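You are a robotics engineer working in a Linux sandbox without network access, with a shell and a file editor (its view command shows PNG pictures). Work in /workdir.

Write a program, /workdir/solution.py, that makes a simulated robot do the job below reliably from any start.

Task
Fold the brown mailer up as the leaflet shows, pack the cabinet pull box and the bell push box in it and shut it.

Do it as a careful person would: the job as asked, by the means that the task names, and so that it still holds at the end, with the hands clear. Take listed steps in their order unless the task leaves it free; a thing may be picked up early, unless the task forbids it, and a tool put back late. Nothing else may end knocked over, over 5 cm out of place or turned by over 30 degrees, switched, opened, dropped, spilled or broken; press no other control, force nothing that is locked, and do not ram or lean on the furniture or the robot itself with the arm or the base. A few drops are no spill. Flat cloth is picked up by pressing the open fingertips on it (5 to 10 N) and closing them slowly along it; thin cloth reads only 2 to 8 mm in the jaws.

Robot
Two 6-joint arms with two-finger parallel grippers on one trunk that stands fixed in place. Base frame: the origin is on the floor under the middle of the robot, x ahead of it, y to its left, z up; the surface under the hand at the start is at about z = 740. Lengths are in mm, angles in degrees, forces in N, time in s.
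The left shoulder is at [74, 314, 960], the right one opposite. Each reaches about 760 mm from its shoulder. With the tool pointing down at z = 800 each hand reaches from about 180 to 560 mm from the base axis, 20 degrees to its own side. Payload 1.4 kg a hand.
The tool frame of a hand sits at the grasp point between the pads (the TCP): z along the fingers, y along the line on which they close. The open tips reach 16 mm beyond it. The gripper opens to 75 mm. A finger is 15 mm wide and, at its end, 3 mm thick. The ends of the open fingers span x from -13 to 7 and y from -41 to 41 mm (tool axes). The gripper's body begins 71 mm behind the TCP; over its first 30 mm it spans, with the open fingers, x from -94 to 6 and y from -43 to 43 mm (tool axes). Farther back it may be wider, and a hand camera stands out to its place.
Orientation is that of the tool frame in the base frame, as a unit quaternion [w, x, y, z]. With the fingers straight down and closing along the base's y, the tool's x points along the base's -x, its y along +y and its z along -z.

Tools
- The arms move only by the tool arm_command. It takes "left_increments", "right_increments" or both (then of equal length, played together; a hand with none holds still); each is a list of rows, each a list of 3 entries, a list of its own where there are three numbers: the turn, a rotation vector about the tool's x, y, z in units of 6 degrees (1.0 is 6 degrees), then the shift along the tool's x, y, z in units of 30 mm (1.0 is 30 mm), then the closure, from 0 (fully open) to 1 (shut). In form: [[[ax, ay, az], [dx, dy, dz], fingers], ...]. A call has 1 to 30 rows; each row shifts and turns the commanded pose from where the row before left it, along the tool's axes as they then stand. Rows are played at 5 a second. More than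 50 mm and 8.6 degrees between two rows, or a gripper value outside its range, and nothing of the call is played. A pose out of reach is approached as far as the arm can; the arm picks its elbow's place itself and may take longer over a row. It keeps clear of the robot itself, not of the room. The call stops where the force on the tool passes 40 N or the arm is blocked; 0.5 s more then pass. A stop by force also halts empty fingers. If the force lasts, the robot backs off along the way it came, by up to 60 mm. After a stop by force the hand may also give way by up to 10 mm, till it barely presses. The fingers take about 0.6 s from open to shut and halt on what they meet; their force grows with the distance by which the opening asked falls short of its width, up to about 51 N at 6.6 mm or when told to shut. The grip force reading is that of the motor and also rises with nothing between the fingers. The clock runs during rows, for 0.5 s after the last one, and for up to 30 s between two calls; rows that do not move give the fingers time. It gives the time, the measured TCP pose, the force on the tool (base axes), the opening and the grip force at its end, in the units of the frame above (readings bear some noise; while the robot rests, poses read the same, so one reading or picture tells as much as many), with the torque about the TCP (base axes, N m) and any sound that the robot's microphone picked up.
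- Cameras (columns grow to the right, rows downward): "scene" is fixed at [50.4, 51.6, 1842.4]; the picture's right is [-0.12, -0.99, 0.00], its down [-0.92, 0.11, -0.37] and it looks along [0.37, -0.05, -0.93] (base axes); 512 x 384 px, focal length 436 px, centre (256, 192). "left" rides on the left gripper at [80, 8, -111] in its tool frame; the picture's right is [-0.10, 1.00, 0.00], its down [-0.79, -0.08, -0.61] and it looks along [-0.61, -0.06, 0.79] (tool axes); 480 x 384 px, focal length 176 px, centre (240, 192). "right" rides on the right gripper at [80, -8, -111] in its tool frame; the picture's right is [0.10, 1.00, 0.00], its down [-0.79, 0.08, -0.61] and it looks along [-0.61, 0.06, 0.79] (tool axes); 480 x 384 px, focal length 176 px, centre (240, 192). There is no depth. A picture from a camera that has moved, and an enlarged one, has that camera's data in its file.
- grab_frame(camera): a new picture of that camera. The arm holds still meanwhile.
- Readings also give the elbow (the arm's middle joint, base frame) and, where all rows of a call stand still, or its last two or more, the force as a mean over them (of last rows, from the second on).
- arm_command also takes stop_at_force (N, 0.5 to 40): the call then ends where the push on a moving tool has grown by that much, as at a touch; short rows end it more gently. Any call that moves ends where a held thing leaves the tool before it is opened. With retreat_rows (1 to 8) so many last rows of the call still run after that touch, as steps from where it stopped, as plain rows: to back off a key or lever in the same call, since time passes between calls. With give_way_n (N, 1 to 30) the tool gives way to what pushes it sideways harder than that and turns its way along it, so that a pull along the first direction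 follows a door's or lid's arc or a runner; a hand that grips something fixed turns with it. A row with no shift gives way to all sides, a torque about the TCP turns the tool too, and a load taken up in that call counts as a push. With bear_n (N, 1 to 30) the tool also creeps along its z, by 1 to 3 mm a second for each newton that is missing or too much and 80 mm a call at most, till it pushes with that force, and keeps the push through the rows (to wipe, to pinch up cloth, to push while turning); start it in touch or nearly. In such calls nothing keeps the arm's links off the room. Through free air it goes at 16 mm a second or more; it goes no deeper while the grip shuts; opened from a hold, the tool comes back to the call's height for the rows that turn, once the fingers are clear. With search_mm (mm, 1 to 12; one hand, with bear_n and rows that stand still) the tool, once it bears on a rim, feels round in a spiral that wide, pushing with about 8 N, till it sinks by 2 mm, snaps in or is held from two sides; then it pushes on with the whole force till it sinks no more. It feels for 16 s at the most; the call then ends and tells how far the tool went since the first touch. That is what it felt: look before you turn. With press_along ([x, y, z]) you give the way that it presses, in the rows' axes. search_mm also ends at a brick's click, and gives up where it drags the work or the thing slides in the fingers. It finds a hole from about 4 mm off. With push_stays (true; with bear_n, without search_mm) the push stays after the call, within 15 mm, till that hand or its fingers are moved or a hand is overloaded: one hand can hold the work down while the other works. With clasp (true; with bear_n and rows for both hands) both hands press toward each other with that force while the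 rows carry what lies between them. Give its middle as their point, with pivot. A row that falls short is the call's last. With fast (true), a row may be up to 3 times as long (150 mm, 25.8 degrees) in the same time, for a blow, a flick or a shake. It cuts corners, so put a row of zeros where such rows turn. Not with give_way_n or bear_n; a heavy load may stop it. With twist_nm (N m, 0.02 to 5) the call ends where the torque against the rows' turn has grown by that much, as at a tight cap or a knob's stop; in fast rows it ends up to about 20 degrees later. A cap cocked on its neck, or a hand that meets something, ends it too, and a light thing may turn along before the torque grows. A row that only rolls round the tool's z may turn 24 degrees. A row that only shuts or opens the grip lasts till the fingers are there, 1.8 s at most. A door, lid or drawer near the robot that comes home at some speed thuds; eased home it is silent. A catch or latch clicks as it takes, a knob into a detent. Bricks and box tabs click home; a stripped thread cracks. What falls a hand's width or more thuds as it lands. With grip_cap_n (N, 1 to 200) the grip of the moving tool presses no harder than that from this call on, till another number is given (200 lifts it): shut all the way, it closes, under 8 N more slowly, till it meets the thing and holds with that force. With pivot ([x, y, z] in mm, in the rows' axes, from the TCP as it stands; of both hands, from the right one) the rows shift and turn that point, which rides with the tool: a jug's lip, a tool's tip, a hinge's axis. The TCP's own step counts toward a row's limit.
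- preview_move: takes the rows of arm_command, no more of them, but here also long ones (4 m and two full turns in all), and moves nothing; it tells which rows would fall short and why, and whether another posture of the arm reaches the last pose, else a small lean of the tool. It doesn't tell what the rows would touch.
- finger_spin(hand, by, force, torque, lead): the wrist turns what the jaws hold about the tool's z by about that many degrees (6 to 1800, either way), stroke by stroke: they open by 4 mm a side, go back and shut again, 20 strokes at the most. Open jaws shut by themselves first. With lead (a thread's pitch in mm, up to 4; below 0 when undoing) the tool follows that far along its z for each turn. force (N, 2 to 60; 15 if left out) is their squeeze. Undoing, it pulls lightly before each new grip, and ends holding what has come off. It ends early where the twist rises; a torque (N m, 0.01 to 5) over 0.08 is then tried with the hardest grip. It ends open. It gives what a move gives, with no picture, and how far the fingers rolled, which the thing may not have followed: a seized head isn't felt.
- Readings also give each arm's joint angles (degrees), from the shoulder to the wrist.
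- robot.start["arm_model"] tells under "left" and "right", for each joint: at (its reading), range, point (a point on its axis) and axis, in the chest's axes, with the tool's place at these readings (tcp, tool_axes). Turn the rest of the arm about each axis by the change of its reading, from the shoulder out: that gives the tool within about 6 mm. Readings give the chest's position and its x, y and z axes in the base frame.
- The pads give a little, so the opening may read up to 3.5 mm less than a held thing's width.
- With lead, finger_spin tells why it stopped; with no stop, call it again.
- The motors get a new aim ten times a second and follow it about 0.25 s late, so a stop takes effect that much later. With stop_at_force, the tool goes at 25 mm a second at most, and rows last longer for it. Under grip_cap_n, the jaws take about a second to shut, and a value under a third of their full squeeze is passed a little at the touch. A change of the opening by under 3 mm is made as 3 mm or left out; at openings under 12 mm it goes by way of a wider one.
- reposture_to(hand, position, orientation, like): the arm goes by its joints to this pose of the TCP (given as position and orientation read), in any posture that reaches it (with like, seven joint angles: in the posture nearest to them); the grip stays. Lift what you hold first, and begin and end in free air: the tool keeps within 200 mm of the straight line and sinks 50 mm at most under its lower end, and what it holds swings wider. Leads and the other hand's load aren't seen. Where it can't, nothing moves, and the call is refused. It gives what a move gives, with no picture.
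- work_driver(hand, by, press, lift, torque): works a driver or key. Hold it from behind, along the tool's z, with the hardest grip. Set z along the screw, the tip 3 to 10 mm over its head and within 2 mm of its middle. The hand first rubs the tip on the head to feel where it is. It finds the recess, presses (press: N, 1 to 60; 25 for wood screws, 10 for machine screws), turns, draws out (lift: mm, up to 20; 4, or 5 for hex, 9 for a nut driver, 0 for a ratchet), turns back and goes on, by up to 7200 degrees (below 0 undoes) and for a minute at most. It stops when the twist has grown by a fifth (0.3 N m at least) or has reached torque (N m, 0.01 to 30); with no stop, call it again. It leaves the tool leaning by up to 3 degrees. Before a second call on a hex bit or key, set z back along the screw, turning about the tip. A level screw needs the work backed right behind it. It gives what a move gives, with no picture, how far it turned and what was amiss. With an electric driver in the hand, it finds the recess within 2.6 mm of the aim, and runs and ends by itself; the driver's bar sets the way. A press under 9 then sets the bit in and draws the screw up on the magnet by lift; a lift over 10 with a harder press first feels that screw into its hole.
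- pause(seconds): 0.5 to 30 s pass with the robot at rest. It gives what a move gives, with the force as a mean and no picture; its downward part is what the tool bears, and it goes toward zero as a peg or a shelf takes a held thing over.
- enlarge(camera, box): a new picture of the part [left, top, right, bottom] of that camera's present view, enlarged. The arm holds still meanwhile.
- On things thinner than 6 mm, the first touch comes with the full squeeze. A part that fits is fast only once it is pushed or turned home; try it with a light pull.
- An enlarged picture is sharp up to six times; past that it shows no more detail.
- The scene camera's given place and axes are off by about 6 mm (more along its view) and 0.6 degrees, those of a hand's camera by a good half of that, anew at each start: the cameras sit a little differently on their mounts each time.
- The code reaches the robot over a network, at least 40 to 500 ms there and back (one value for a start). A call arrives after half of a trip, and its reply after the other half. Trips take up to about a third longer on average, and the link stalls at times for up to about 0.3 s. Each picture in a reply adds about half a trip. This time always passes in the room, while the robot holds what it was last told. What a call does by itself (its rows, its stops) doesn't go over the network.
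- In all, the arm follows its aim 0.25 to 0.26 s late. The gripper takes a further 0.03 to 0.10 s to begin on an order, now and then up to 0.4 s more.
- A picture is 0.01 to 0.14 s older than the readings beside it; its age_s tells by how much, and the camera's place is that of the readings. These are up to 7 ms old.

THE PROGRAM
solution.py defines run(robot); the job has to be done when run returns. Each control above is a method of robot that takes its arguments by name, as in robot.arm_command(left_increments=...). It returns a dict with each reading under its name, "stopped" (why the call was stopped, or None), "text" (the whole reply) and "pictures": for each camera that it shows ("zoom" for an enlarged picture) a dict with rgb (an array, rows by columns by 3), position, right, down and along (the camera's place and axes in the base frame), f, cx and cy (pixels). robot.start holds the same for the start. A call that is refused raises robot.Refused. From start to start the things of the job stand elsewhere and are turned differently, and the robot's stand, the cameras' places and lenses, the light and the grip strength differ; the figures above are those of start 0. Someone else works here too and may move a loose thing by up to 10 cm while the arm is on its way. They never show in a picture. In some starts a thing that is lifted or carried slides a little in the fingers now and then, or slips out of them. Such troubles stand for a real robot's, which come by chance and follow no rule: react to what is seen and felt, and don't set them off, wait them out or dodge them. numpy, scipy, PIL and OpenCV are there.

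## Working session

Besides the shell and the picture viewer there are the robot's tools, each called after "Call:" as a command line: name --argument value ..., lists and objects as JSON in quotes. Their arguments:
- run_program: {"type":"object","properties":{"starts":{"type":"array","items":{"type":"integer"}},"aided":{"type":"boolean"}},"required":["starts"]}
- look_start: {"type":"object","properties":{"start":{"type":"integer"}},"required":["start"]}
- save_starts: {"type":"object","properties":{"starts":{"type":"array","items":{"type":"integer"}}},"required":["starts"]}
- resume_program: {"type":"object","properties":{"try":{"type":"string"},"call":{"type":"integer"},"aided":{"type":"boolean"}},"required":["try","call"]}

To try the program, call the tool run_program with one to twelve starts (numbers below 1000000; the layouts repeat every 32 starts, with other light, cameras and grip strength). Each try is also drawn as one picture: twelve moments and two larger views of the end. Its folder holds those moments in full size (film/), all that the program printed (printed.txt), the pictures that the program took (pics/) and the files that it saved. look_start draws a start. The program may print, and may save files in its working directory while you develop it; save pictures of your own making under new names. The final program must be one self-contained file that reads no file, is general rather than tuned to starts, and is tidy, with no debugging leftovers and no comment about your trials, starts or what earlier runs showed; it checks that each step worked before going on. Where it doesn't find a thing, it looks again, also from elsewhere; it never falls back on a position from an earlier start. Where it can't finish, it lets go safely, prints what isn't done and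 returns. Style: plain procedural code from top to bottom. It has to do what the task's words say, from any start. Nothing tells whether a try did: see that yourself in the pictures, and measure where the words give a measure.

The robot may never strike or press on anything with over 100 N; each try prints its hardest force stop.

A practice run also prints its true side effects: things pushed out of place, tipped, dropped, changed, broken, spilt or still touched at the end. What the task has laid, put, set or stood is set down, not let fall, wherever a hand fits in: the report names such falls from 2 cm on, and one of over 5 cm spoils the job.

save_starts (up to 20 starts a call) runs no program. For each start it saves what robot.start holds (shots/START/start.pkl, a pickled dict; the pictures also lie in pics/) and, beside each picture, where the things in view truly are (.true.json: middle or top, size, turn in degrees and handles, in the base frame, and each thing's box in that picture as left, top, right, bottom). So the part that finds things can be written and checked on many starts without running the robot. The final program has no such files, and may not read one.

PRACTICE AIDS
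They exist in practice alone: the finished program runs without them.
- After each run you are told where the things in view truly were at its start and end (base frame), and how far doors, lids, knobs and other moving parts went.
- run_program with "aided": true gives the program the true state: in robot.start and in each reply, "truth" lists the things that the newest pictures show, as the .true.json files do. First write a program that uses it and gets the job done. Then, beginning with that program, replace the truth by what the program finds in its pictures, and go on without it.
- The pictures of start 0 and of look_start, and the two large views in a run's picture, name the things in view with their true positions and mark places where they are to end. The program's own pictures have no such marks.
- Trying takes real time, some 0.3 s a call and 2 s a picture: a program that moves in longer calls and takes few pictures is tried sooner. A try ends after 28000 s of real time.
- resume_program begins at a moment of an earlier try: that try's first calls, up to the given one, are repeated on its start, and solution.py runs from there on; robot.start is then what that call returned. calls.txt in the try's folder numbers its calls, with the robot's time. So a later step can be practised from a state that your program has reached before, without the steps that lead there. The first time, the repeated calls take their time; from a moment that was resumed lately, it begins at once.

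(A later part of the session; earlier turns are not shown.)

```bash
cd /workdir; cat dev/job.py | head -520
```

```text
# ---------------------------------------------------------------- small moves
def approach(hand, T, grip, check=True):
    """Goes to a pose near the mailer and makes sure that the mailer is still where it was."""
    reach_for(hand, T, grip, 2 * check)
    if check:
        glance(hand)


def pinch(hand, what, thinnest=0.8):
    move({hand: aim(hand)}, grip=1, rest=4, grip_cap_n=200)
    show(hand, 'pinch')
    if not thinnest < last[hand + '_finger_gap'] < 14:
        raise Hitch(f'{what} was missed')


def ease(hand):
    move({hand: aim(hand)}, push={hand: 0 * UP})


def hold(hand, R, x, y, force=20):
    """Presses the shut fingers on the mailer's floor."""
    approach(hand, at(hand, R, [x, y, 90]), 1)
    move({hand: at(hand, R, [x, y, 8])}, step=15, rest=1)
    move({hand: at(hand, R, [x, y, 1])}, step=4)
    move({hand: aim(hand)}, push={hand: -force * UP})


def let_go(hand, height=100):
    ease(hand)
    move({hand: shifted(aim(hand), height * UP)}, step=20)


def back_off():
    """Sets down what is carried, lets go and draws both hands back along their fingers."""
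    for hand in HANDS:
        for _ in range(3):
            try:
                ease(hand)
                if len(arms[hand]['load']) and last[hand + '_finger_gap'] > 12:
                    drop = apply(aim(hand), TIP)[2] - TABLE - 10
                    move({hand: shifted(aim(hand), -drop * UP)}, step=5, stop_at_force=8)
            except Hitch:
                pass
            try:
                arms[hand]['load'] = np.zeros((0, 4))
                move({hand: aim(hand)}, gap=min(75, last[hand + '_finger_gap'] + 18), rest=2)
                T = aim(hand)
                if T[2, 3] < TABLE + 200 and clearance(hand, [arms[hand]['q']])[0] < 40:
                    move({hand: shifted(T, -55 * T[:3, 2] + 10 * UP)}, step=12)
                break
            except Hitch:
                pass


def see_to(what, done, step, tries=4):
    """Repeats a step, with a new look each time, till it is seen to be done."""
    for _ in range(tries):
        if done():
            return
        mark(what)
        try:
            step()
            look()
        except Hitch as why:
            print(f'{what}: {why}')
            dbg(True, 'HITCH', why)
            recover()
    if not done():
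        raise Unfinished(what)


def recover():
    for _ in range(3):
        try:
            back_off()
            return look()
        except Hitch:
            pass
    raise Unfinished("the arms can't get clear")


# ---------------------------------------------------------------- making room
def room(M):
    """Least distance of the flat blank at M from the things on the table and from the robot."""
    rim = np.c_[apply(M, RIM_AT[::4]), np.zeros(len(RIM_AT[::4]))]
    return min(rim[:, 0].min() - 120, *(gap_to_block(rim, *block).min() for block in things.values()))


def first_clear(places, balls):
    """The first of some poses of the mailer that keeps the balls that go with it off the leaflet, else the clearest."""
    spare = lambda M: min(gap_to_block(balls(M), *things[part]).min() for part in ('foot', 'face'))
    return max((table_pose(*place) for place in places), key=lambda M: min(spare(M), 14))


def choose_places():
    """Where the mailer is worked on at each stage, within the arms' reach and clear of the leaflet, and where the boxes wait."""
    def right_arm(*poses):
        return lambda M: np.vstack([arm_balls('right', joints_for('right', at('right', R, p, frame=M)), 0) for R, p in poses])
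    world['flat'] = first_clear([(410 - k, 110 + 18 * k, -56 + 2 * k) for k in range(5)],
                                lambda M: np.c_[apply(M, RIM_AT), 0 * RIM_PANEL])
    world['left'] = table_pose(430, 10, -90)
    world['right'] = first_clear([(430, 10 + 15 * k, -90 - 5.5 * k) for k in range(4)], right_arm(
        (slant(180, 33), (256, -30, 1)), (slant(160, 45), (161, 106, 46)), (slant(160, 45), (129, 92, 21))))
    world['lid'] = first_clear([(442 - 9 * k, 10 - 4 * k, -92 - k) for k in range(3)], right_arm((slant(180, 20, 0), (170, 70, 135))))
    world['cabinet pull box'] = table_pose(380, world['flat'][1, 3] + 410, 0, TABLE + 10)
    world['bell push box'] = table_pose(340, -430, 0, TABLE + 10)
    dbg(True, 'places', [(*world[k][:2, 3].round().tolist(), round(yaw_of(world[k]))) for k in ('flat', 'right', 'lid')])


def presser(hand, point):
    """Pose of shut fingers standing on a point, leaning back toward their shoulder the farther off it is."""
    away = point[:2] - [60, -300 * SIDE[hand]]
    dip = max(np.interp(np.linalg.norm(away), [330, 560, 680], [80, 55, 38]), np.interp(point[0], [300, 380], [78, 38]))
    R = slant(np.degrees(np.arctan2(away[1], away[0])), dip, -60 * SIDE[hand])
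    return pose(R, point - R @ TIP)


def drag(tracks, force, check):
    """Presses a finger of each hand on the first point of its track and draws it along the track."""
    place = lambda k, up=0: {h: presser(h, track[k] + up * UP) for h, track in tracks.items()}
    for hand in tracks:
        arms[hand]['tip'] = TIP
    swing(place(0, 70), grip=1, rest=2)
    check()
    move(place(0, 6), step=15, rest=1)
    move(place(0), step=4, push={h: -force * UP for h in tracks}, rest=1)
    for k in range(1, 6):
        pull = {h: track[k] - track[k - 1] for h, track in tracks.items()}
        move(place(k), step=10, push={h: 0.55 * force * v / max(np.linalg.norm(v), 5) - force * UP for h, v in pull.items()})
    move({h: aim(h) for h in tracks}, push={h: 0 * UP for h in tracks})
    move({h: shifted(aim(h), 70 * UP) for h in tracks}, step=15)


def drag_blank():
    """Slides and turns the flat blank one stroke toward its place, about its middle and clear of the other things."""
    middle = twist([0, 55, 0, 0, 0, 0])
    start, goal = world['M'] @ middle, world['flat'] @ middle
    turn = rotvec(goal[:3, :3] @ start[:3, :3].T)[2]
    way_to = lambda end: [between(start, end, s) @ inv(middle) for s in np.linspace(0, 1, 6)]

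    def cost(end):
        tight = np.maximum(min(15, room(world['M']), room(world['flat'])) - np.array([room(M) for M in way_to(end)[1:]]), 0).sum()
        left, unturned = apart(end, goal)
        return 6 * tight + left * (0.3 if unturned > 1 else 1) + 3 * unturned + 3 * max(apart(start, end)[0] - 170, 0)
    ends = [pose(rot(UP, np.clip(turn, -most, most)) @ start[:3, :3], goal[:3, 3] + shift)
            for most in (50, 25, 0) for shift in grid((0, -40, 40), (0, 50, -50, -100, -160), [0])]
    way = way_to(min(ends, key=cost))
    spots = np.array([(x, y, 0.5) for x, y in [(0, 0), (0, 95), (0, 185), (0, -95), (60, 190), (-60, 190), (0, 275)]
                      + [(s * x, y) for s in (1, -1) for x, y in ((135, 0), (203, 0), (120, 92), (120, -92), (60, 95), (60, -95))]])
    tracks = np.array([apply(M, spots) for M in way])
    reach = {h: np.linalg.norm(tracks[..., :2] - [60, -300 * SIDE[h]], axis=-1) for h in HANDS}
    strain = {h: np.maximum(np.abs(reach[h] - 400) - 70, 0).max(0) + 2 * np.maximum(310 - tracks[..., 0], 0).max(0) for h in HANDS}
    across = (tracks[:, :, None, 1] - tracks[:, None, :, 1]).min(0)
    total = strain['left'][:, None] + strain['right'] + 3 * np.maximum(190 - across, 0) - 0.1 * np.minimum(across, 320)
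    picks = np.unravel_index(total.argmin(), total.shape)
    dbg(True, 'drag', way[-1][:2, 3].round(), round(yaw_of(way[-1])), spots[picks[0]][:2], spots[picks[1]][:2], round(total.min()))
    drag({h: tracks[:, k] for h, k in zip(HANDS, picks)}, 7, lambda: glance('right'))


def blank_placed():
    shift, turn = apart(world['M'], world['flat'])
    return shift < 18 and turn < 5


# ---------------------------------------------------------------- handling the two boxes
def hand_for(name):
    return 'left' if ITEMS[name][0] == 'teal' else 'right'


def check_item(hand, name):
    """Looks at a box from the hand that is about to take it."""
    before = things[name][0]
    if not fit_item([take(hand)], name, before, 130):
        raise Hitch(f'the {name} is not where it was')
    where()
    shift, turn = apart(before, things[name][0])
    return shift < 25 and min(turn, 180 - turn) < 15


def item_grip(P, way, lean, along=0):
    """Tool pose with the jaws across a box at P, its camera toward one end or the other (way) and leaning from there."""
    R = rot([0, 1, 0], lean) @ axes([0, 0, -1], x=[1, 0, 0])
    return pose(rot(UP, way) @ P[:3, :3], P[:3, 3]) @ pose(R, [along, 0, -1] - R @ TIP)


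def best_grip(hand, name, put, leans):
    """The way and lean that suit both the box's place and the goal, and the degrees that they leave the joints."""
    def margin(way, lean):
        poses = item_grip(things[name][0], way, lean), put(lean)
        return min(posture(hand, shifted(T, up * UP))[1] for T in poses for up in (0, 70))
    way, lean = max([(way, lean) for way in (0, 180) for lean in leans], key=lambda o: min(20, margin(*o)) - abs(o[1]) / 10)
    return way, lean, margin(way, lean)


def pick(hand, name, way, lean):
    """Takes a box in a light grip; gives the tool's pose."""
    half = ITEMS[name][1]
    before = things[name][0]
    reach_for(hand, shifted(item_grip(before, way, lean), 70 * UP), 0)
    if not check_item(hand, name):
        raise Hitch(f'the {name} has been moved')
    T = item_grip(things[name][0], way + 180 * (apart(before, things[name][0])[1] > 90), lean)
    move({hand: shifted(T, 25 * UP)}, step=20, rest=1)
    settle(hand)
    move({hand: T}, step=10, rest=1)
    move({hand: T}, grip=1, rest=6, grip_cap_n=15)
    check_load(hand, name)
    ends = apply(inv(T) @ things.pop(name)[0], grid(np.linspace(-1, 1, 6) * (half[0] - 10), [-12, 12], [0]))
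    arms[hand]['load'] = np.c_[ends, np.full(len(ends), 12)]
    return T


def check_load(hand, name):
    show(hand, 'load')
    if not 15 < last[hand + '_finger_gap'] < 2 * ITEMS[name][1][1] + 6:
        raise Hitch(f'the {name} is not in the fingers')


def release(hand, gap):
    move({hand: aim(hand)}, gap=gap, rest=3)
    arms[hand]['load'] = np.zeros((0, 4))


def refind(name):
    """Looks for a box from above the place where it should be, then everywhere."""
    hand = hand_for(name)
    spot = things[name][0] if name in things else world[name]
    reach_for(hand, presser(hand, spot[:3, 3] + 190 * UP), 0)
    if not fit_item([take(hand)], name, spot, 130):
        find_item(name)
    where()


def park(name):
    """Sets a box aside, out of the blank's way; one beyond reach is first drawn nearer."""
    hand = hand_for(name)
    refind(name)
    put = lambda lean: item_grip(world[name], 180, lean)
    way, lean, margin = best_grip(hand, name, put, (0, -12, 12, 24))
    dbg(True, 'park', name, way, lean, round(margin))
    if margin < 6:
        top = things[name][0][:3, 3] + 10 * UP
        pull = 130 * unit([*([200, -330 * SIDE[hand]] - top[:2]), 0])
        drag({hand: [top + s * pull for s in np.linspace(0, 1, 6)]}, 6, lambda: None)
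        things[name] = (shifted(things[name][0], pull), things[name][1])
    else:
        T = pick(hand, name, way, lean)
        move({hand: [shifted(T, 16 * UP), shifted(put(lean), 16 * UP)]}, step=18)
        move({hand: put(lean)}, step=6, rest=1)
        release(hand, 75)
        move({hand: shifted(put(lean), 80 * UP)}, step=20)
    refind(name)


def parked(name):
    return name in things and np.linalg.norm((things[name][0] - world[name])[:2, 3]) < 45


def in_mailer(name):
    """Where a box lies in the mailer frame, if it lies in the mailer."""
    if name in things:
        spot = (inv(world['M']) @ things[name][0])[:3, 3]
        if (np.abs(spot[:2]) < [75, 50]).all():
            return spot


def look_inside(*names):
    reach_for('right', at('right', slant(130, 70, -100), [7, -41, 114]), 0)
    views = [take('right')]
    for name in names:
        if not fit_item(views, name, shifted(world['M'], 12 * UP), 70):
            find_item(name)
    where()


def pack(name, spot, tilt):
    """Sets a box on the mailer's floor, the hand leaning away from the lid."""
    hand, half = hand_for(name), ITEMS[name][1]
    refind(name)
    upright = lambda lean: rot([1, 0, 0], tilt) @ rot([0, 1, 0], lean) @ axes([0, 0, -1], x=[1, 0, 0])
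    height = 1.5 + half[1] * np.sin(np.radians(tilt)) + 9 * np.cos(np.radians(tilt))
    put = lambda lean: at(hand, upright(lean), [*spot, height])
    way, lean, margin = best_grip(hand, name, put, (0, 10, 20, 30))
    if margin < 3:
        return park(name)
    T = pick(hand, name, way, lean)
    B, back = put(lean), own(hand, [0, -np.tan(np.radians(tilt)), 1])
    move({hand: shifted(T, 90 * UP)}, step=20)
    swing({hand: shifted(B, 60 * back + 30 * UP)})
    check_load(hand, name)
    move({hand: shifted(B, 30 * UP)}, step=15, rest=1)
    settle(hand)
    move({hand: B}, step=5, push={hand: -2 * UP}, rest=1)
    show(hand, 'down')
    release(hand, 2 * half[1] + 7)
    move({hand: shifted(B, 90 * back)}, step=12, push={hand: 0 * UP})
    swing({hand: rest_pose(hand)}, grip=0)
    look_inside(name, *(other for other in ITEMS if in_mailer(other) is not None))


def slide_bell_box(end):
    """Slides the bell push box to Y = end: forward with a finger behind it, backward with one on its top."""
    hand, (x, start, _) = 'right', in_mailer('bell push box')
    forward_ = end < start
    R = rot([1, 0, 0], 28 if forward_ else 15) @ rot([0, 1, 0], 15 if forward_ else 20) @ axes([0, 0, -1], x=[1, 0, 0])
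    a, b, z = (min(start + 38, 48), end + 30, 12) if forward_ else (start + 4, end + 9, 21)
    approach(hand, at(hand, R, [x, a - 25, 90]), 1)
    move({hand: at(hand, R, [x, a, 30])}, step=15, rest=1)
    settle(hand)
    move({hand: at(hand, R, [x, a, z])}, step=4, push={hand: -4 * UP * (not forward_)}, rest=1)
    move({hand: at(hand, R, [x, b, z])}, step=4, push={hand: own(hand, [0, 2, -4]) * (not forward_)}, rest=2)
    if forward_:
        settle(hand)
    show(hand, 'slid')
    ease(hand)
    move({hand: [at(hand, R, [x, b + 5 * forward_, z + 5]), at(hand, R, [x, b - 28, 100])]}, step=15)
    look_inside('bell push box')


# ---------------------------------------------------------------- front and back wall
def crease_torque(angle, length=190):
    """N mm that a crease takes while it is being bent to that angle."""
    return (13 * min(1, angle / 15) + 0.36 * angle) * 4.0 * length / 190


def prise(hand, panel, hinge, out, length, camera, lean, top=45):
    """Bends a flat panel up a little: one finger bears behind its crease, the other lifts its edge."""
    out, hinge = np.array([*out, 0.0]), np.array([*hinge, 1.5])
    gap = min(75, length + 11)
    camera = np.array([*camera, 0.0])
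    flat = rot(np.cross(UP, camera), lean) @ axes([0, 0, -1], x=camera)
    heel = np.array([7, -np.sign(flat[:, 1] @ out) * gap / 2, 15])
    place = lambda a, up=0: at(hand, rot(np.cross(out, UP), a) @ flat, hinge + (length + 5 - gap) * out + up * UP, heel)
    bear = lambda share: heel * [1, share * SIDE[hand], 1]
    approach(hand, place(-4, 60), 1 - gap / 75)
    move({hand: place(-4, 5)}, step=15, rest=2)
    settle(hand)
    arms[hand]['tip'] = bear(0)
    move({hand: place(-4, -1)}, step=3)
    move({hand: place(-4, -2)}, push={hand: -8 * UP}, rest=1)
    show(hand, 'touch')
    arms[hand]['tip'] = bear(0.4)
    move({hand: place(-4, -3)}, push={hand: -18 * UP}, rest=1)
    move({hand: aim(hand)}, grip=1, rest=6, grip_cap_n=12)
    show(hand, 'edge')
    arms[hand]['tip'] = bear(1)
    if last[hand + '_finger_gap'] < length - 14:
        raise Hitch(f'the edge of the {panel} was missed')
    move({hand: place(top, -2)}, turn=3, rest=1)
    folds[panel] = 18
    show(hand, 'prised')
    move({hand: aim(hand)}, grip=0, rest=2)
    ease(hand)
    move({hand: place(top / 2, 60)}, step=15)


def slide_under(hand, R, start, end):
    """Sets the shut fingers down beside a bent panel and slides them under its edge."""
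    approach(hand, at(hand, R, [*start, 32]), 1, check=False)
    move({hand: at(hand, R, [*start, 6])}, step=15, rest=1)
    settle(hand)
    move({hand: [at(hand, R, [*start, 1]), at(hand, R, [*end, 1])]}, step=6, rest=1)
    show(hand, 'under')


def raise_front():
    """Pushes the front wall over till it nearly lies on the floor, so that it springs back upright."""
    if folds['front'] < 6:
        return prise('left', 'front', (30, -HALF_Y), (0, -1), 66.2, (1, 0), 20)

    def spot(a, off=5):
        r, x, heading, dip = (np.interp(a, [25, 45, 65, 90, 115, 140], v) for v in (
            [55, 53, 47, 41, 42, 46], [62, 58, 54, 50, 50, 50], [113, 113, 124, 138, 138, 138], [33, 33, 40, 52, 55, 57]))
        c, s = np.cos(np.radians(a)), np.sin(np.radians(a))
        T = at('right', slant(heading, dip), [x, -(HALF_Y + r * c + off * s), max(1.5, r * s - off * c)])
        return T, own('right', [0, s, c]) * crease_torque(a) / r
    hold('left', slant(180, 58), 10, 25)
    if folds['front'] < 35:
        slide_under('right', slant(113, 33), (65, -146), (65, -117))
    else:
        approach('right', spot(folds['front'] - 10, 45)[0], 1, check=False)
    for a in (25, 45, 65, 90, 115, 140):
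        if a > folds['front']:
            move({'right': spot(a)[0]}, step=8, turn=4, push={'right': spot(a)[1]})
            show('right', a)
    move({'right': at('right', slant(138, 59), [50, -14, 17])}, step=6, push={'right': -15 * UP}, rest=40)
    show('right', 'pressed')
    move({'right': at('right', slant(138, 56), [50, -45, 46])}, step=10, push={'right': 0 * UP})
    move({'right': [at('right', slant(138, 55), p) for p in ([50, -85, 46], [60, -110, 90])]}, step=15)
    let_go('left')
    folds.update({'front': 88, 'left front ear': -25, 'right front ear': -25})


def wing_grip(a, bend=None, depth=114):
    """The left hand's hold on the lid's wing while the back wall stands at angle a."""
    if bend is None:
        bend = np.interp(a, [0, 30, 60, 90, 115, 145], [30, 25, 15, -5, -22, -36])
    F = panel_frames({'back': a, 'right wing': bend})['right wing']
    heading = np.interp(world['flat'][1, 3], [110, 182], [191, 195])
    return at('left', F[:3, :3] @ slant(heading, 0), apply(F, [depth, 192, 0]))


def raise_back():
    """Takes the lid by its wing and swings it with the back wall far over the floor, so that they stay up."""
    start = folds['back'] * (folds['back'] > 12)
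    if not start and folds['left wing'] < 6:
        return prise('left', 'left wing', (87.1, 190), (1, 0), 57.1, (0, -1), 34)
    hold('right', slant(143, 48, 60), 52, -12)
    grip = wing_grip(start, folds['left wing'] if start else None)
    before = shifted(grip, own('left', [42, 0, 0]))
    approach('left', shifted(before, 60 * UP), 0.62, check=False)
    move({'left': shifted(before, 6 * UP)}, step=15, rest=1)
    settle('left')
    move({'left': [before, grip]}, step=6, rest=1)
    pinch('left', "the lid's wing")
    for a in range(15, 100, 16):
        if a - 8 > start:
            normal = own('left', [0, -np.sin(np.radians(a)), np.cos(np.radians(a))])
            move({'left': [wing_grip(a - 8), wing_grip(a)]}, step=14, turn=4, push={'left': normal * crease_torque(a) / 80})
    show('left', 'upright')
    move({'left': aim('left')}, push={'left': -6 * UP})
    folds['back'] = 90
    let_go('right', 30)
    move({'right': at('right', slant(143, 48, 60), [135, -35, 90])}, step=20)
    swing({'right': rest_pose('right')})
    move({'left': [wing_grip(a) for a in np.arange(102, 149, 6.5)]}, step=10, turn=4, rest=10)
    show('left', 'over')
    move({'left': [wing_grip(a) for a in (135, 120, 105, 90, 78)]}, step=14, turn=4, push={'left': -2 * UP})
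    ease('left')
    move({'left': aim('left')}, grip=0.3, rest=2)
    move({'left': wing_grip(78, None, 175)}, step=15)
    folds.update({'back': 70, 'left wing': 0})


def front_grip(hand, lift=0):
    F = panel_frames({'front': folds['front']})['front']
    return at(hand, F[:3, :3] @ axes([-0.4, 1, 0], x=[1, 0, 0]), apply(F, [55, -HALF_Y - 42 - lift, 0]))


def take_front(hand, goal):
    """Pinches the front wall and slides the mailer by it to the goal."""
    approach(hand, front_grip(hand, 70), 0.45)
    move({hand: front_grip(hand)}, step=15, rest=1)
    settle(hand)
    pinch(hand, 'the front wall')
    start, way = world['M'], []
    if max(apart(start, goal) / np.array([8, 3])) > 1:
        for s in np.linspace(0, 1, 7)[1:]:
            world['M'] = pose(between(start, goal, s)[:3, :3], between(start, goal, s * s)[:3, 3])
            way.append(front_grip(hand))
        move({hand: way}, step=15, turn=4, rest=1)


def lean_front(hand, angle, force=12):
    """Holds the mailer down by its front wall, which stands at the given angle."""
    folds['front'] = angle
    along = own(hand, [0, np.cos(np.radians(angle)), -np.sin(np.radians(angle))])
    move({hand: aim(hand)}, push={hand: -force / 2 * UP})
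    move({hand: front_grip(hand)}, step=6, turn=4, push={hand: force * along}, rest=1)
    show(hand, 'lean')
    follow(hand, front_grip(hand))
    move({hand: front_grip(hand)})


def follow(hand, grip):
    """Moves the believed place of the mailer by as much as the hand that grips it is off its grip."""
    world['M'] = shifted(world['M'], (apply(tool_pose(hand), TIP) - apply(grip, TIP)) * [1, 1, 0])


def leave_front(hand):
    ease(hand)
    move({hand: aim(hand)}, grip=0.5, rest=2)
    move({hand: front_grip(hand, 80)}, step=20)


def bring_to(place):
    hand = 'right' if yaw_of(world['M']) > -95 else 'left'
    take_front(hand, world[place])
    lean_front(hand, 87)
    leave_front(hand)


def stands_at(place):
    shift, turn = apart(world['M'], world[place])
    return shift < 16 and turn < 4.5


# ---------------------------------------------------------------- ears and sides
def fold_ear(hand, wall):
    """Sweeps an ear round till it lies against its wall, so that it springs back square."""
    back, turned = wall == 'back', 0.7 * (-90 - yaw_of(world[hand]))

    def spot(e, out=0, up=0):
        if back:
            stands = np.interp(e, [-20, 25, 90, 135, 175], [folds[wall], *[min(folds[wall] + 10, 80)] * 2, 65, 54])
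            reach, height = np.interp(e, [20, 66, 130], [49, 42, 40]), np.interp(e, [0, 66, 130], [15, 17, 25])
            R = slant(*(np.interp(e, [40, 130], v) for v in ([160, 120 + turned], [45, 50], [90, 107])))
        else:
            stands, reach, height = folds[wall], 40, -30
            R = slant(np.interp(e, [-20, 40], [170, 150]) + turned, 60, np.interp(e, [-20, 60], [20, 90]))
        F = panel_frames({wall: stands, f'right {wall} ear': e})[f'right {wall} ear']
        return at(hand, R, apply(F, [94.9 + reach + out, np.sign(height) * HALF_Y + height, -5]) + up * UP), own(hand, F[:3, 2])
    rests = folds[f'{hand} {wall} ear']
    first = min(30, rests) - 22
    approach(hand, spot(first, 28, 35)[0] if back else spot(first, 5, 80)[0], 1, check=False)
    move({hand: spot(first)[0]}, step=15)
    show(hand, 'behind')
    for e in range(33 * int(first > -15), 166, 33):
        force = (2.6 if back else 1.6) * (e > rests + 20)
        move({hand: [spot(e - 16)[0], spot(e)[0]]}, step=10, turn=5, push={hand: spot(e)[1] * force})
        settle(hand, within=7, tries=2, most=4)
        show(hand, f'ear {e}')
    move({hand: spot(175)[0]}, step=5, rest=10)
    show(hand, wall + ' ear')
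    arms[hand]['trim'] = np.zeros(6)
    move({hand: [spot(130)[0], spot(100)[0], spot(70)[0]]}, step=12, push={hand: 0 * UP})
    move({hand: spot(70, 0, 70)[0]}, step=20)
    folds[f'{hand} {wall} ear'] = 92
```

```bash
cd /workdir; sed -n 520,910p dev/job.py
```

```text
    folds[f'{hand} {wall} ear'] = 92


def open_ears(hand):
    return [wall for wall in ('back', 'front') if folds[f'{hand} {wall} ear'] < 80]


def fold_ears(hand):
    holder, walls = OTHER[hand], open_ears(hand)
    take_front(holder, world[hand])
    lean_front(holder, 74)
    for wall in walls:
        follow(holder, front_grip(holder))
        fold_ear(hand, wall)
    swing({hand: rest_pose(hand)})
    lean_front(holder, 87)
    leave_front(holder)


def side_home(hand):
    return folds[hand + ' outer'] > 80


def hold_back_ear(hand):
    """Takes a back ear between the fingers and presses it down, which stands the back wall upright."""
    def grip(wall, ear, up=0):
        F = panel_frames({'back': wall, 'right back ear': ear})['right back ear']
        R = F[:3, :3] @ panel_frames({'back': 90, 'right back ear': 90})['right back ear'][:3, :3].T
        return at(hand, R @ slant(90, 42, 0), apply(F, [94.9 + 38, HALF_Y + 30, 0]) + up * UP)
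    wall, ear = folds['back'], folds[hand + ' back ear']
    approach(hand, grip(wall, ear, 70), 0.5)
    move({hand: grip(wall, ear)}, step=15, rest=1)
    settle(hand)
    pinch(hand, 'the ear')
    move({hand: aim(hand)}, push={hand: -5 * UP})
    move({hand: grip(88, 90)}, step=4, turn=3, push={hand: -10 * UP}, rest=2)
    show(hand, 'upright')
    folds.update({'back': 90, hand + ' back ear': 90})


def side_frame(outer, top=0, inner=0):
    return panel_frames({'right outer': outer, 'right top': top, 'right inner': inner})['right inner']


def over_side(dip, tilt=22):
    """Tool pointing inward and down at a side, leaning away from the lid."""
    return slant(180, dip) @ rot([0, 1, 0], -tilt)


def lift_side(hand):
    """Tips the mailer up by its front wall, slides a finger under a side and lifts that, so that it stays half way up."""
    def under(outer, reach, off):
        F = side_frame(outer, 3, 2)
        return at(hand, over_side(33, 0), apply(F, [172 + reach, -30, -off])), own(hand, F[:3, 2])
    holder = OTHER[hand]
    take_front(holder, world[hand])
    move({holder: front_grip(holder, 32)}, step=8, rest=1)
    show(holder, 'tipped')
    slide_under(hand, over_side(33, 0), (256, -30), (218, -30))
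    move({hand: under(10, 46, 14)[0], holder: front_grip(holder)}, step=6, rest=1)
    lean_front(holder, 87)
    for *way, force in ((25, 46, 9, 1.5), (50, 44, 4, 1.5), (74, 42, 3, 1.5), (40, 46, 6, 0), (32, 86, 16, 0)):
        T, normal = under(*way)
        move({hand: T}, step=10, push={hand: normal * force}, rest=1)
        show(hand, f'lift {way}')
    folds[hand + ' outer'] = 34
    swing({hand: rest_pose(hand)})
    leave_front(holder)


def roll_side(hand):
    """Rolls a side over the ears between the open fingers and squeezes it together."""
    def place(outer, top, inner, reach, dip, clear):
        tip, R = apply(side_frame(outer, top, inner), [172 + reach, -22, -3]), over_side(dip)
        inside = apply(inv(side_frame(outer)), tip)[2]
        gap = min(75, (inside + clear) / np.cos(np.radians(outer - dip)))
        upper = np.array([1.5, np.sign(R[2, 1] - R[0, 1]) * gap / 2, 15])
        return at(hand, R, tip, upper), gap, upper * [1, SIDE[hand], 1]
    rests = [folds[f'{hand} {part}'] for part in ('outer', 'top', 'inner')]
    curled = rests[1] + rests[2] > 50
    if curled:
        rise = [(outer, 35, 45, 36, max(25, outer - 35), 0, 3) for outer in (rests[0] - 14, rests[0] + 5, 70, 88)]
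    else:
        rise = [(rests[0] - 12, *rests[1:], 46, 33, 28, 0)]
    ways = [(rests[0] + 6, 2, 2, 46, 33, 30, 1.5), (62, 4, 3, 44, 33, 40, 1.5), (80, 5, 4, 40, 33, 40, 2),
            (90, 14, 9, 38, 33, 26, 4.5), (90, 42, 8, 38, 34, 10, 4), (90, 72, 8, 38, 40, 5, 3.5),
            (89, 97, 14, 40, 58, 4, 4), (88, 98, 38, 44, 72, 4, 3), (87, 97, 56, 46, 82, 3, 2), (87, 95, 68, 44, 90, 3, 0)]
    ways = [(*np.maximum(way[:3], [rests[0], rests[1], min(rests[2], 50)]), *way[3:]) for way in ways[6 * curled:]]
    T, gap, _ = place(*rise[0][:6])
    approach(hand, T, 1 - gap / 75, check=False)
    for *way, force in rise[1:] + ways:
        T, gap, arms[hand]['tip'] = place(*way)
        normal = side_frame(*way[:1 if way[5] == 0 else 3])[:3, 2]
        move({hand: T}, step=8, turn=3, gap=gap, push={hand: own(hand, normal) * force}, rest=1)
        show(hand, f'roll {np.round(way[:3])}', arms[hand]['tip'])
    arms[hand]['tip'] = TIP
    move({hand: aim(hand)}, gap=32, rest=1)
    move({hand: astride_side(hand, 13, 89)}, step=5, rest=1)
    move({hand: astride_side(hand, 13)}, step=1.5, gap=12, rest=1)
    move({hand: astride_side(hand, 13)}, grip=1, rest=6, grip_cap_n=200)
    show(hand, 'squeeze')
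    if not 6 < last[hand + '_finger_gap'] < 12:
        raise Hitch(f"the {hand} side won't close")
    follow(hand, astride_side(hand, 13))
    folds.update({f'{hand} {part}': 90 for part in ('outer', 'top', 'inner', 'front ear', 'back ear')}, front=90, back=90)


def astride_side(hand, z, x=95, y=-18):
    return at(hand, over_side(90), [x, y, z])


def seat_side(hand):
    """Squeezes a rolled side, draws its inner wall down till its tabs click and presses on its top."""
    world[hand + ' pressed'] = world.get(hand + ' pressed', 0) + 1
    move({hand: aim(hand)}, gap=26, rest=2)
    move({hand: astride_side(hand, 24)}, step=10, rest=1)
    move({hand: aim(hand)}, grip=1, rest=5, grip_cap_n=200)
    move({hand: aim(hand)}, grip=1, rest=3, grip_cap_n=10)
    for force in (6, 11, 15, 19):
        if not clicked():
            move({hand: astride_side(hand, 20)}, push={hand: -force * UP}, rest=2)
            show(hand, f'draw {force}')
    ease(hand)
    move({hand: aim(hand)}, gap=28, rest=2)
    move({hand: astride_side(hand, 80, y=-8)}, step=12)
    move({hand: aim(hand)}, gap=4, rest=3)
    settle(hand)
    for force in (6, 15):
        move({hand: astride_side(hand, 71, y=-8)}, step=3, push={hand: -force * UP}, rest=2)
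    show(hand, 'seat')
    let_go(hand, 50)


def clicked():
    return sum(sound.count('click') for sound in sounds) >= 2


def close_side(hand):
    """Rolls a side in and seats it while the other hand holds the mailer down."""
    holder = OTHER[hand]
    by_front = side_home(holder)
    if by_front:
        take_front(holder, world[hand])
        lean_front(holder, 88, 15)
    else:
        if not (stands_at(hand) and 85 < folds['front'] < 90.7):
            bring_to(hand)
            look()
        hold_back_ear(holder)
    sounds.clear()
    roll_side(hand)
    seat_side(hand)
    swing({hand: rest_pose(hand)})
    if by_front:
        leave_front(holder)
    else:
        ease(holder)
        move({holder: aim(holder)}, grip=0.5, rest=2)
        let_go(holder)


def fold_side(hand):
    """Does what a side needs next; one that stands rolled in without having clicked is pressed down again."""
    if side_home(hand):
        approach(hand, astride_side(hand, 110), 0.6)
        move({hand: astride_side(hand, 75)}, step=15, rest=1)
        settle(hand)
        seat_side(hand)
    elif open_ears(hand):
        fold_ears(hand)
    elif folds[hand + ' outer'] < 20:
        lift_side(hand)
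    else:
        world[hand + ' pressed'] = 0
        close_side(hand)


def side_seated(hand):
    return side_home(hand) and (clicked() or world.get(hand + ' pressed', 0) >= 3)


# ---------------------------------------------------------------- the lid
def lid_frame(lid, flap=None):
    return panel_frames({'back': 90, 'lid': lid, 'flap': flap or 0})['lid' if flap is None else 'flap']


def straddle(hand, x, front, behind, lid=None):
    """Fingers from the side astride the lid, their tips x from its middle and so far before and behind it."""
    F = lid_frame(folds['lid'] if lid is None else lid)
    R = F[:3, :3] @ rot(UP, 20) @ axes([-1, 0, 0], x=[0, -1, 0])
    return at(hand, R, apply(F, [x, 196, (front + behind) / 2]))


def follow_wing(hand, path):
    for angle, reach, force in path:
        c, s = np.cos(np.radians(angle)), np.sin(np.radians(angle))
        front, behind = reach * s - 3 * c - 2.5 * (angle < 80), np.interp(angle, [85, 110], [-9, -2.5])
        push = own(hand, lid_frame(folds['lid'])[:3, :3] @ [-s, 0, max(c, 0)]) * force
        move({hand: straddle(hand, 87.1 + reach * c + 3 * s, front, behind)}, step=8, gap=front - behind, push={hand: push}, rest=1)


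def clamp_wing(hand, check):
    """Folds a wing over between the opening fingers and squeezes it flat on the lid."""
    path = [step for step in ((15, 44, 2), (40, 42, 3), (65, 40, 3), (90, 40, 3), (115, 38, 3), (138, 36, 2))
            if step[0] > folds[hand + ' wing'] - 10]
    front = -14 if path[0][0] < 50 else 34
    approach(hand, straddle(hand, 170, front, -14), 1 - (front + 14) / 75, check)
    move({hand: straddle(hand, 137, front, -14)}, step=15, rest=1)
    settle(hand)
    follow_wing(hand, path)
    move({hand: straddle(hand, 57, 4.5, -1.5)}, step=3, gap=6, push={hand: 0 * UP})
    pinch(hand, 'the wing', 3.5)
    folds[hand + ' wing'] = 175


def free_wing(hand):
    follow_wing(hand, [(140, 36, 0), (115, 39, 0), (90, 41, 0)])
    move({hand: straddle(hand, 135, 40, -9)}, step=15)
    folds[hand + ' wing'] = 100


def flap_grip(flap, x=65):
    """The right hand's hold on the tuck flap from the side."""
    F = lid_frame(folds['lid'], flap)
    return at('right', F[:3, :3] @ rot(UP, 9) @ axes([-1, 0, 0], x=[0, -1, 0]), apply(F, [x, 268.6, 0]))


def fold_flap():
    """Pinches the tuck flap and turns it square; it springs half way back."""
    start = folds['flap']
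    approach('right', flap_grip(start, 115), 0.55, check=False)
    for x in (92, 65):
        move({'right': flap_grip(start, x)}, step=10, rest=1)
        settle('right')
    pinch('right', 'the tuck flap')
    move({'right': [flap_grip(a) for a in np.linspace(start, 87, 9)[1:]]}, step=8, turn=4, rest=16)
    show('right', 'flap')
    move({'right': [flap_grip(a) for a in (75, 64, 52)]}, step=8, turn=4, rest=1)
    move({'right': aim('right')}, gap=30, rest=2)
    move({'right': flap_grip(52, 120)}, step=15)
    folds['flap'] = 48


def crease_lid():
    """Tips the clamped lid most of the way down and lets it come back, so that it rests leaning forward."""
    tipped = lambda angles: {'left': [straddle('left', 57, 4.5, -1.5, a) for a in angles]}
    move(tipped(np.linspace(folds['lid'], 55, 8)[1:]), step=8, turn=3, push={'left': -6 * UP}, rest=8)
    show('left', 'tipped')
    move(tipped((45, 35, 26)), step=8, turn=3, push={'left': -3 * UP})
    ease('left')
    folds['lid'] = 26


def lid_ready():
    return min(folds['left wing'], folds['right wing']) > 90 and folds['flap'] > 36 and folds['lid'] > 17


def ready_lid():
    """With the left hand clamping its wing on the lid, folds the flap and the other wing, then creases the lid."""
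    upright = folds['lid'] < 12 and folds['flap'] < 25
    if upright:
        take_front('right', world['lid'])
        lean_front('right', 90)
        look(['left'])
    clamp_wing('left', not upright)
    move({'left': aim('left')}, push={'left': -10 * UP})
    if upright:
        leave_front('right')
    look(['right'])
    if folds['flap'] <= 36:
        fold_flap()
    if folds['right wing'] <= 90:
        clamp_wing('right', False)
        move({'right': aim('right')}, rest=6)
        free_wing('right')
    look(['right'])
    if folds['flap'] > 36 and folds['right wing'] > 90 and folds['lid'] <= 17:
        swing({'right': rest_pose('right')})
        crease_lid()
    ease('left')
    free_wing('left')


def astride_lid(point, finger, gap, dip):
    """The right hand's pose with its lower (1) or upper (-1) fingertip at a point, pointing toward the lid's hinge."""
    R = rot([1, 0, 0], 90 - dip) @ rot([0, 1, 0], 28) @ axes([0, 0, -1], x=[1, 0, 0])
    return at('right', R, point, [5, finger * gap / 2, 15])


def on_lid(lid, dip):
    return astride_lid(apply(lid_frame(lid), [8, 247.6 - 32, -2.5]), -1, 75, dip)


def press_lid(start, force):
    """Presses the lid home with one finger of the right hand."""
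    arms['right'].update(tip=np.array([5, -75 / 2, 15]), trim=np.zeros(6))
    move({'right': on_lid(start, 68)}, step=3, gap=75, rest=2)
    move({'right': [on_lid((start + 90) / 2, 72), on_lid(90, 75)]}, step=5, push={'right': -4 * UP}, rest=2)
    move({'right': aim('right')}, push={'right': -force * UP}, rest=15)
    show('right', 'home')
    ease('right')
    move({'right': shifted(aim('right'), own('right', [0, -20, 70]))}, step=8)
    folds.update(lid=90, flap=90)


def tuck_lid():
    """Lowers the lid with one finger on it and one guiding the flap in, while the left hand backs the mailer."""
    lid, flap = folds['lid'], folds['flap']
    stop = lambda y, z: at('left', slant(180, 38, 0), [-3, y, z])
    nudge = lambda lid, flap: astride_lid(apply(lid_frame(lid, flap), [8, 247.6 + 32, -2.5]), 1, 37, 55)
    approach('right', shifted(nudge(lid, flap), 45 * UP), 1 - 37 / 75)
    arms['right']['tip'] = np.array([5, 37 / 2, 15])
    move({'right': shifted(nudge(lid, flap), 8 * UP)}, step=12, rest=1)
    settle('right')
    first = np.maximum((lid, flap), (47, 56))
    move({'right': [nudge(*w) for w in np.linspace((lid, flap), first, 4)]}, step=6, push={'right': -1 * UP}, rest=1)
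    lid, flap = first
    folds.update(lid=lid, flap=flap)
    approach('left', stop(90, 100), 1, check=False)
    move({'left': stop(76, 52)}, step=12, rest=1)
    settle('left')
    move({'left': stop(68, 52)}, step=3, rest=1, push={'left': own('left', [0, -1, 0])})
    for goal, force, down in (((48, 72), 3, 0), ((50, 88), 5, 1), ((52, 103), 6, 2), ((55, 115), 7, 3), ((62, 115), 7, 3), ((69, 112), 6, 3)):
        way = np.linspace((lid, flap), np.maximum(goal, first), 3)[1:]
        lid, flap = way[-1]
        push = own('right', lid_frame(lid, flap)[:3, 2]) * force - down * UP
        move({'right': [nudge(*w) for w in way], 'left': [aim('left')] * 2}, step=5, rest=1,
             push={'right': push, 'left': -0.8 * push * [1, 1, 0]})
        settle('right', within=3, tries=2, most=4)
        show('right', f'tuck {goal}')
    move({'right': nudge(72, 104), 'left': aim('left')}, step=3, push={'right': -3 * UP, 'left': 0 * UP}, rest=1)
    press_lid(74, 10)
    move({'left': [stop(80, 60), stop(85, 120)]}, step=15)


def shut_lid():
    """Does what the lid needs next."""
    if folds['lid'] > 72 and folds['flap'] > 80:
        approach('right', shifted(on_lid(folds['lid'], 68), 40 * UP), 0)
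        press_lid(folds['lid'] - 3, 18)
    elif lid_ready():
        tuck_lid()
    else:
        ready_lid()


# ---------------------------------------------------------------- the job
def do_job():
    teal, red = ITEMS
    if 'flat' not in world:
        take_stock()
        choose_places()
    if 'calibrated' not in world:
        for name in ITEMS:
            see_to(f'set the {name} aside', lambda: parked(name), lambda: park(name), 5)
        see_to('move the blank within reach', blank_placed, drag_blank, 14)
        see_to('calibrate the arms', lambda: world.get('calibrated'), lambda: world.update(calibrated=calibrate(7)))
    if 'walls' not in world:
        loose.update(['left wing', 'front', 'left front ear', 'right front ear'])
        if folds['front'] < 3:
            see_to('lift the wing', lambda: folds['left wing'] > 6, raise_back, 6)
        see_to('raise the front wall', lambda: folds['front'] > 80, raise_front, 8)
        loose.update(['back', 'lid', 'left back ear', 'right back ear'])
        see_to('raise the back wall', lambda: folds['back'] > 60, raise_back)
        world['walls'] = True
        see_to('square the mailer up', lambda: stands_at('right'), lambda: bring_to('right'))
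    for hand in ('right', 'left'):
        see_to(f'fold the {hand} ears in', lambda: not open_ears(hand), lambda: fold_ears(hand))
    for hand in ('right', 'left'):
        if not world.get(hand + ' seated'):
            loose.add(hand + ' outer')
            see_to(f'lift the {hand} side', lambda: folds[hand + ' outer'] > 20, lambda: lift_side(hand))
    for hand in ('right', 'left'):
        if not world.get(hand + ' seated'):
            sounds.clear()
            loose.update([hand + ' top', hand + ' inner'])
            see_to(f'roll the {hand} side in', lambda: side_seated(hand), lambda: fold_side(hand), 7)
            world[hand + ' seated'] = True
            hold_fast(f'{hand} {part}' for part in ('outer', 'top', 'inner', 'front ear', 'back ear'))
    hold_fast(['front', 'back'])
    see_to(f'pack the {red}', lambda: in_mailer(red) is not None, lambda: pack(red, (5, 0), 10), 6)
    if in_mailer(teal) is None:
        see_to('make room beside it', lambda: in_mailer(red)[1] < -17, lambda: slide_bell_box(-24))
    see_to(f'pack the {teal}', lambda: in_mailer(teal) is not None, lambda: pack(teal, (-4, 32), 24), 6)
    see_to('make room for the flap', lambda: in_mailer(red)[1] > -21, lambda: slide_bell_box(-12))
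    loose.update(['flap', 'right wing'])
    see_to('shut the lid', lambda: folds['lid'] > 86 and folds['flap'] > 80, shut_lid, 8)
```

```bash
cd /workdir; cat dev/model.py dev/clear.py dev/base.py | head -5 >/dev/null; cat dev/model.py dev/clear.py
```

```text
# ---------------------------------------------------------------- the mailer's shape
# Mailer frame: origin in the middle of the floor (mid thickness), X along its length,
# Y toward the lid, Z up.  Outlines are given for the flat blank.
CARD = 3.0
HALF_X, HALF_Y, WALL = 98.2, 61.5, 66.8


def mirrored(points, sx=1, sy=1):
    return [(sx * x, sy * y) for x, y in points]


def make_panels():
    """name -> (parent, point on the hinge, hinge axis, outline); positive angles fold up."""
    ear = [(94.9, 64.2), (148, 64.6), (151.6, 68), (151.6, 110), (126.7, 123.8), (94.9, 125.8)]
    wing = [(87.1, 130.2), (100, 133.5), (113, 141), (129, 158), (144.2, 181.3), (144.2, 220.2), (87.1, 240.5)]
    corner = [(59.1 + 23 * np.cos(a), 284.8 + 23 * np.sin(a)) for a in np.radians([0, 22, 45, 68, 90])]
    notch = [(10.5 * np.cos(a), -127.7 + 10.5 * np.sin(a)) for a in np.radians([180, 135, 90, 45, 0])]
    flap = [(82.1, 247.6)] + corner
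    panels = {
        'floor': (None, (0, 0), (1, 0), [(-HALF_X, -HALF_Y), (HALF_X, -HALF_Y), (HALF_X, HALF_Y), (-HALF_X, HALF_Y)]),
        'front': ('floor', (0, -HALF_Y), (-1, 0), [(-94.9, -127.7)] + notch + [(94.9, -127.7), (94.9, -HALF_Y), (-94.9, -HALF_Y)]),
        'back': ('floor', (0, HALF_Y), (1, 0), [(-94.9, HALF_Y), (94.9, HALF_Y), (94.9, 128.3), (-94.9, 128.3)]),
        'lid': ('back', (0, 128.3), (1, 0), [(-87.1, 128.3), (87.1, 128.3), (87.1, 247.6), (-87.1, 247.6)]),
        'flap': ('lid', (0, 247.6), (1, 0), flap + mirrored(flap, -1)[::-1]),
    }
    for side, s in (('left', -1), ('right', 1)):
        for name, parent, x, outline in (
                ('front ear', 'front', 94.9, mirrored(ear, 1, -1)[::-1]),
                ('back ear', 'back', 94.9, ear),
                ('wing', 'lid', 87.1, wing),
                ('outer', 'floor', HALF_X, [(HALF_X, -62.3), (165.2, -62.3), (165.2, 62.3), (HALF_X, 62.3)]),
                ('top', side + ' outer', 165.2, [(165.2, -59), (172, -58.7), (172, 58.7), (165.2, 59)]),
                ('inner', side + ' top', 172, [(172, -58.7), (235.8, -55.5), (235.8, 55.5), (172, 58.7)])):
            panels[side + ' ' + name] = (parent, (s * x, 0), (0, -s), mirrored(outline, s)[::s])
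    return {k: (p, np.array([*at, 0.0]), np.array([*ax, 0.0]), np.array(o, float)) for k, (p, at, ax, o) in panels.items()}


PANELS = make_panels()
HINGES = [k for k in PANELS if k != 'floor']


def panel_frames(angles):
    """Pose of each panel in the mailer frame; it maps flat coordinates to folded ones."""
    frames = {'floor': np.eye(4)}
    for name in HINGES:
        parent, at, axis, _ = PANELS[name]
        R = rot(axis, angles.get(name, 0.0))
        frames[name] = frames[parent] @ pose(R, at - R @ at)
    return frames


def make_cover():
    """Panel number at each square millimetre of the flat blank, -1 beside it."""
    cover = np.full((640, 640), -1, np.int32)
    for k, panel in enumerate(PANELS.values()):
        cv2.fillPoly(cover, [np.round((panel[3] + 320) * 8).astype(np.int32)], k, shift=3)
    return cover


def make_rim(spacing=5.0):
    """Points along the edges of all panels: panel number, flat place, outward normal."""
    rim = []
    for k, (_, _, _, outline) in enumerate(PANELS.values()):
        for a, b in zip(outline, np.roll(outline, -1, 0)):
            n = int(np.linalg.norm(b - a) / spacing)
            x, y = unit(b - a)
            rim += [[k, *(a + s * (b - a)), 0, y, -x, 0] for s in (np.arange(n) + 0.5) / max(n, 1)]
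    rim = np.array(rim)
    return rim[:, 0].astype(int), rim[:, 1:4], rim[:, 4:7]


def carried_by(hinge, panel):
    return panel is not None and (panel == hinge or carried_by(hinge, PANELS[panel][0]))


COVER = make_cover()
RIM_PANEL, RIM_AT, RIM_OUT = make_rim()
CARRIES = np.array([[carried_by(hinge, panel) for hinge in HINGES] for panel in PANELS])


def panel_poses(M, angles):
    return M @ np.array(list(panel_frames(angles).values()))


def placed(poses, panel, points):
    """Flat points, each on its own panel, where the panels' poses put them."""
    return np.einsum('nij,nj->ni', poses[panel, :3, :3], points) + poses[panel, :3, 3]


def surface(angles, spacing=22):
    """Points spread over the card, in the mailer frame."""
    y, x = np.nonzero(COVER[::spacing, ::spacing] >= 0)
    flat = np.c_[x, y, 0 * x] * spacing - [320, 320, 0]
    return placed(panel_poses(np.eye(4), angles), COVER[y * spacing, x * spacing], flat)


def first_hit(poses, eye, points):
    """The panel that each ray from the eye through a point meets first (-1 for none), and how far along it."""
    R, origin = poses[:, :3, :3], poses[:, :3, 3]
    start = np.einsum('kji,kj->ki', R, eye - origin)[:, None]
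    ray = (points - eye) @ R
    far = -start[..., 2] / (ray[..., 2] + 1e-9)
    x, y = (np.clip(start[..., i] + far * ray[..., i] + 320.5, 0, 639).astype(int) for i in (0, 1))
    far[(COVER[y, x] != np.arange(len(poses))[:, None]) | (far < 0)] = np.inf
    nearest = far.min(0)
    return np.where(np.isfinite(nearest), far.argmin(0), -1), nearest


# ---------------------------------------------------------------- keeping clear
folds = dict.fromkeys(HINGES, 0.0)                # degrees, as last seen or as a step should have left them
loose, fast = set(), set()                        # hinges that have been worked, and those that the tabs hold square
things = {}                                       # name -> (pose, half size)
world = {'M': table_pose(420, 60, -90)}           # the mailer's pose, and the places chosen for it
PLATE = (pose(np.eye(3), [32, 0, 886]), np.array([133, 425, 7]))


def hold_fast(hinges):
    for name in hinges:
        fast.add(name)
        loose.discard(name)
        folds[name] = 90.0


def finger_points():
    points = []
    for z in (15, 5, -12, -30, -48, -66):
        wide = np.interp(-z, [-15, 35, 52], [-4, -50, -94])
        thick = np.interp(-z, [-15, 12, 55], [2.5, 6.5, 22])
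        points += [(x, y, z) for x in np.linspace(wide, 7, 2 + int((7 - wide) / 25)) for y in (0, thick)]
    return np.array(points)


FINGER = finger_points()
BODY = np.array([(x, y, -81, 12) for x in np.linspace(-82, -6, 5) for y in np.linspace(-31, 31, 4)]
                + [(-44, 0, z, 30) for z in (-112, -135)] + [(-44, 0, -166, 34)]
                + [(x, 0, -118, 14) for x in (-5, 15, 35, 55)] + [(86, y, -118, 21) for y in (-8, 8)], float)


def arm_balls(hand, q, gap):
    """Balls (x, y, z, radius) that stand for the arm at the true joint angles q."""
    T, _, pt = forward(hand, q)
    fingers = np.vstack([(FINGER + [0, gap / 2, 0]) * [1, s, 1] for s in (1, -1)])
    balls = np.vstack([np.c_[fingers, np.zeros(len(fingers))], BODY, arms[hand]['load']])
    balls = [np.c_[apply(T, balls[:, :3]), balls[:, 3]]]
    wrist = apply(T, [-44.3, 0, -166])
    for a, b, radius in ((pt[1], pt[2], 40), (pt[2], pt[3], 38), (pt[3], wrist, 33), (wrist, wrist + 68 * unit(pt[4] - wrist), 35)):
        line = np.linspace(a, b, 2 + int(np.linalg.norm(b - a) / 30))
        balls.append(np.c_[line, np.full(len(line), radius)])
    return np.vstack(balls)


def gap_to_block(balls, T, half):
    return np.linalg.norm(np.maximum(np.abs(apply(inv(T), balls[:, :3])) - half, 0), axis=1) - balls[:, 3]


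def blocks():
    """All that stands on the table, as blocks."""
    found = list(things.values())
    for name, F in panel_frames(folds).items():
        low, high = PANELS[name][3].min(0), PANELS[name][3].max(0)
        found.append((world['M'] @ F @ twist([*(low + high) / 2, 0, 0, 0, 0]), np.r_[(high - low) / 2, CARD / 2]))
    return found


def clearance(hand, joints):
    """Least distance of the arm from the things, the table, the robot's plate and the other arm, for each posture."""
    gap, other = 75 * (1 - arms[hand]['grip']), OTHER[hand]
    balls = np.array([arm_balls(hand, q + arms[hand]['offset'], gap) for q in joints])
    flat = balls.reshape(-1, 4)
    others = arm_balls(other, arms[other]['q'] + arms[other]['offset'], 75 * (1 - arms[other]['grip']))
    on_base = np.hypot(flat[:, 0] - 70, np.abs(flat[:, 1]) - 300) < 110
    gaps = [gap_to_block(flat, *block) for block in blocks()]
    gaps += [flat[:, 2] - flat[:, 3] - TABLE, gap_to_block(flat, *PLATE) + 999 * on_base,
             (cdist(flat[:, :3], others[:, :3]) - others[:, 3]).min(1) - flat[:, 3]]
    return np.min(gaps, 0).reshape(len(joints), -1).min(1)


def rest_pose(hand):
    return pose(axes([0, 0, -1], x=[-1, 0, 0]), [270, -SIDE[hand] * 380, 950])


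def joints_for(hand, T):
    q = inverse(hand, T, posture(hand, T)[0])[0]
    return q - joint_error(hand, q)


def joint_steps(hand, stops):
    """Joint angles along straight legs between the stops, a row's length apart."""
    steps = []
    for a, b in zip(stops, stops[1:]):
        poses = [forward(hand, a + s * (b - a))[0] for s in np.linspace(0, 1, 7)]
        gaps = np.array([apart(A, B) for A, B in zip(poses, poses[1:])]).max(0) * 6
        n = int(np.ceil(max(gaps[0] / 32, gaps[1] / 5.5, 1e-3)))
        steps += [a + k / n * (b - a) for k in range(1, n + 1)]
    return steps


def route(hand, end):
    """The shortest of a few ways to the joint angles that keeps clear, else the one that keeps clearest."""
    start = arms[hand]['q']
    if np.abs(end - start).max() < 1:
        return [end]

    def detours(q):
        T = forward(hand, q)[0]
        inward = unit([60 - T[0, 3], -300 * SIDE[hand] - T[1, 3], 0])
        outward = np.array([0, -SIDE[hand], 0])
        shifts = (70 * UP, -70 * T[:3, 2], 110 * inward + 40 * UP, 110 * outward + 30 * UP)
        return [[]] + [[inverse(hand, shifted(T, v), q)[0]] for v in shifts if posture(hand, shifted(T, v))[1] > 3]
    ways = [[start] + a + home + b + [end] for a in detours(start) for b in detours(end)
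            for home in ([], [joints_for(hand, rest_pose(hand))])]
    ways.sort(key=lambda way: np.linalg.norm(np.diff(way, axis=0), axis=1).sum() + 10 * len(way))
    first, final = clearance(hand, [start, end])
    best = (-np.inf, None)
    for way in ways:
        steps = joint_steps(hand, way)
        k = np.arange(len(steps))
        need = np.minimum(25, np.minimum(first + 4 * k, final + 4 * k[::-1]) - 3)
        spare = (clearance(hand, steps) - need).min()
        best = max(best, (spare, steps), key=lambda b: b[0])
        if spare > 0:
            break
    dbg(best[0] < -2, '!! route', hand, round(best[0]), round(first), round(final))
    return best[1]


def swing(goals, grip=None, rest=0):
    """Takes hands to true poses in free air, by their joints."""
    for hand in goals if grip is not None else ():
        arms[hand]['grip'] = grip
    ways = {hand: route(hand, joints_for(hand, T)) for hand, T in goals.items()}
    n = max(map(len, ways.values())) + rest
    send({hand: [row_to(hand, q) for q in way + way[-1:] * (n - len(way))] for hand, way in ways.items()})


def reach_for(hand, T, grip, rest=2):
    """Takes one hand to a pose, after the other has made way if it is idle."""
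    other = OTHER[hand]
    if arms[other]['grip'] == 0 and apart(aim(other), rest_pose(other))[0] > 30:
        swing({other: rest_pose(other)})
    arms[hand]['tip'] = TIP
    swing({hand: T}, grip=grip, rest=rest)


# ---------------------------------------------------------------- poses about the mailer
FLIP_X, FLIP_Y = np.diag([-1.0, 1, 1, 1]), np.diag([1.0, -1, 1, 1])


def slant(heading, dip, roll=90):
    """Tool pointing toward heading (degrees from X) and down by dip; roll turns the camera up from below."""
    z = rot(UP, heading) @ rot([0, 1, 0], dip) @ [1, 0, 0]
    below = rot(UP, heading) @ rot([0, 1, 0], dip) @ [0, 0, -1]
    return axes(z, x=rot(z, roll) @ below)


def at(hand, R, point, tip=TIP, frame=None):
    """Pose with the tip at a point of the mailer frame; given for the right hand, mirrored for the left."""
    T = pose(R, np.asarray(point, float) - R @ tip)
    return (world['M'] if frame is None else frame) @ (T if hand == 'right' else FLIP_X @ T @ FLIP_Y)


def own(hand, v):
    """A vector of the right hand's version of the mailer frame, in the base frame."""
    return world['M'][:3, :3] @ (np.asarray(v, float) * [SIDE[hand], 1, 1])
```

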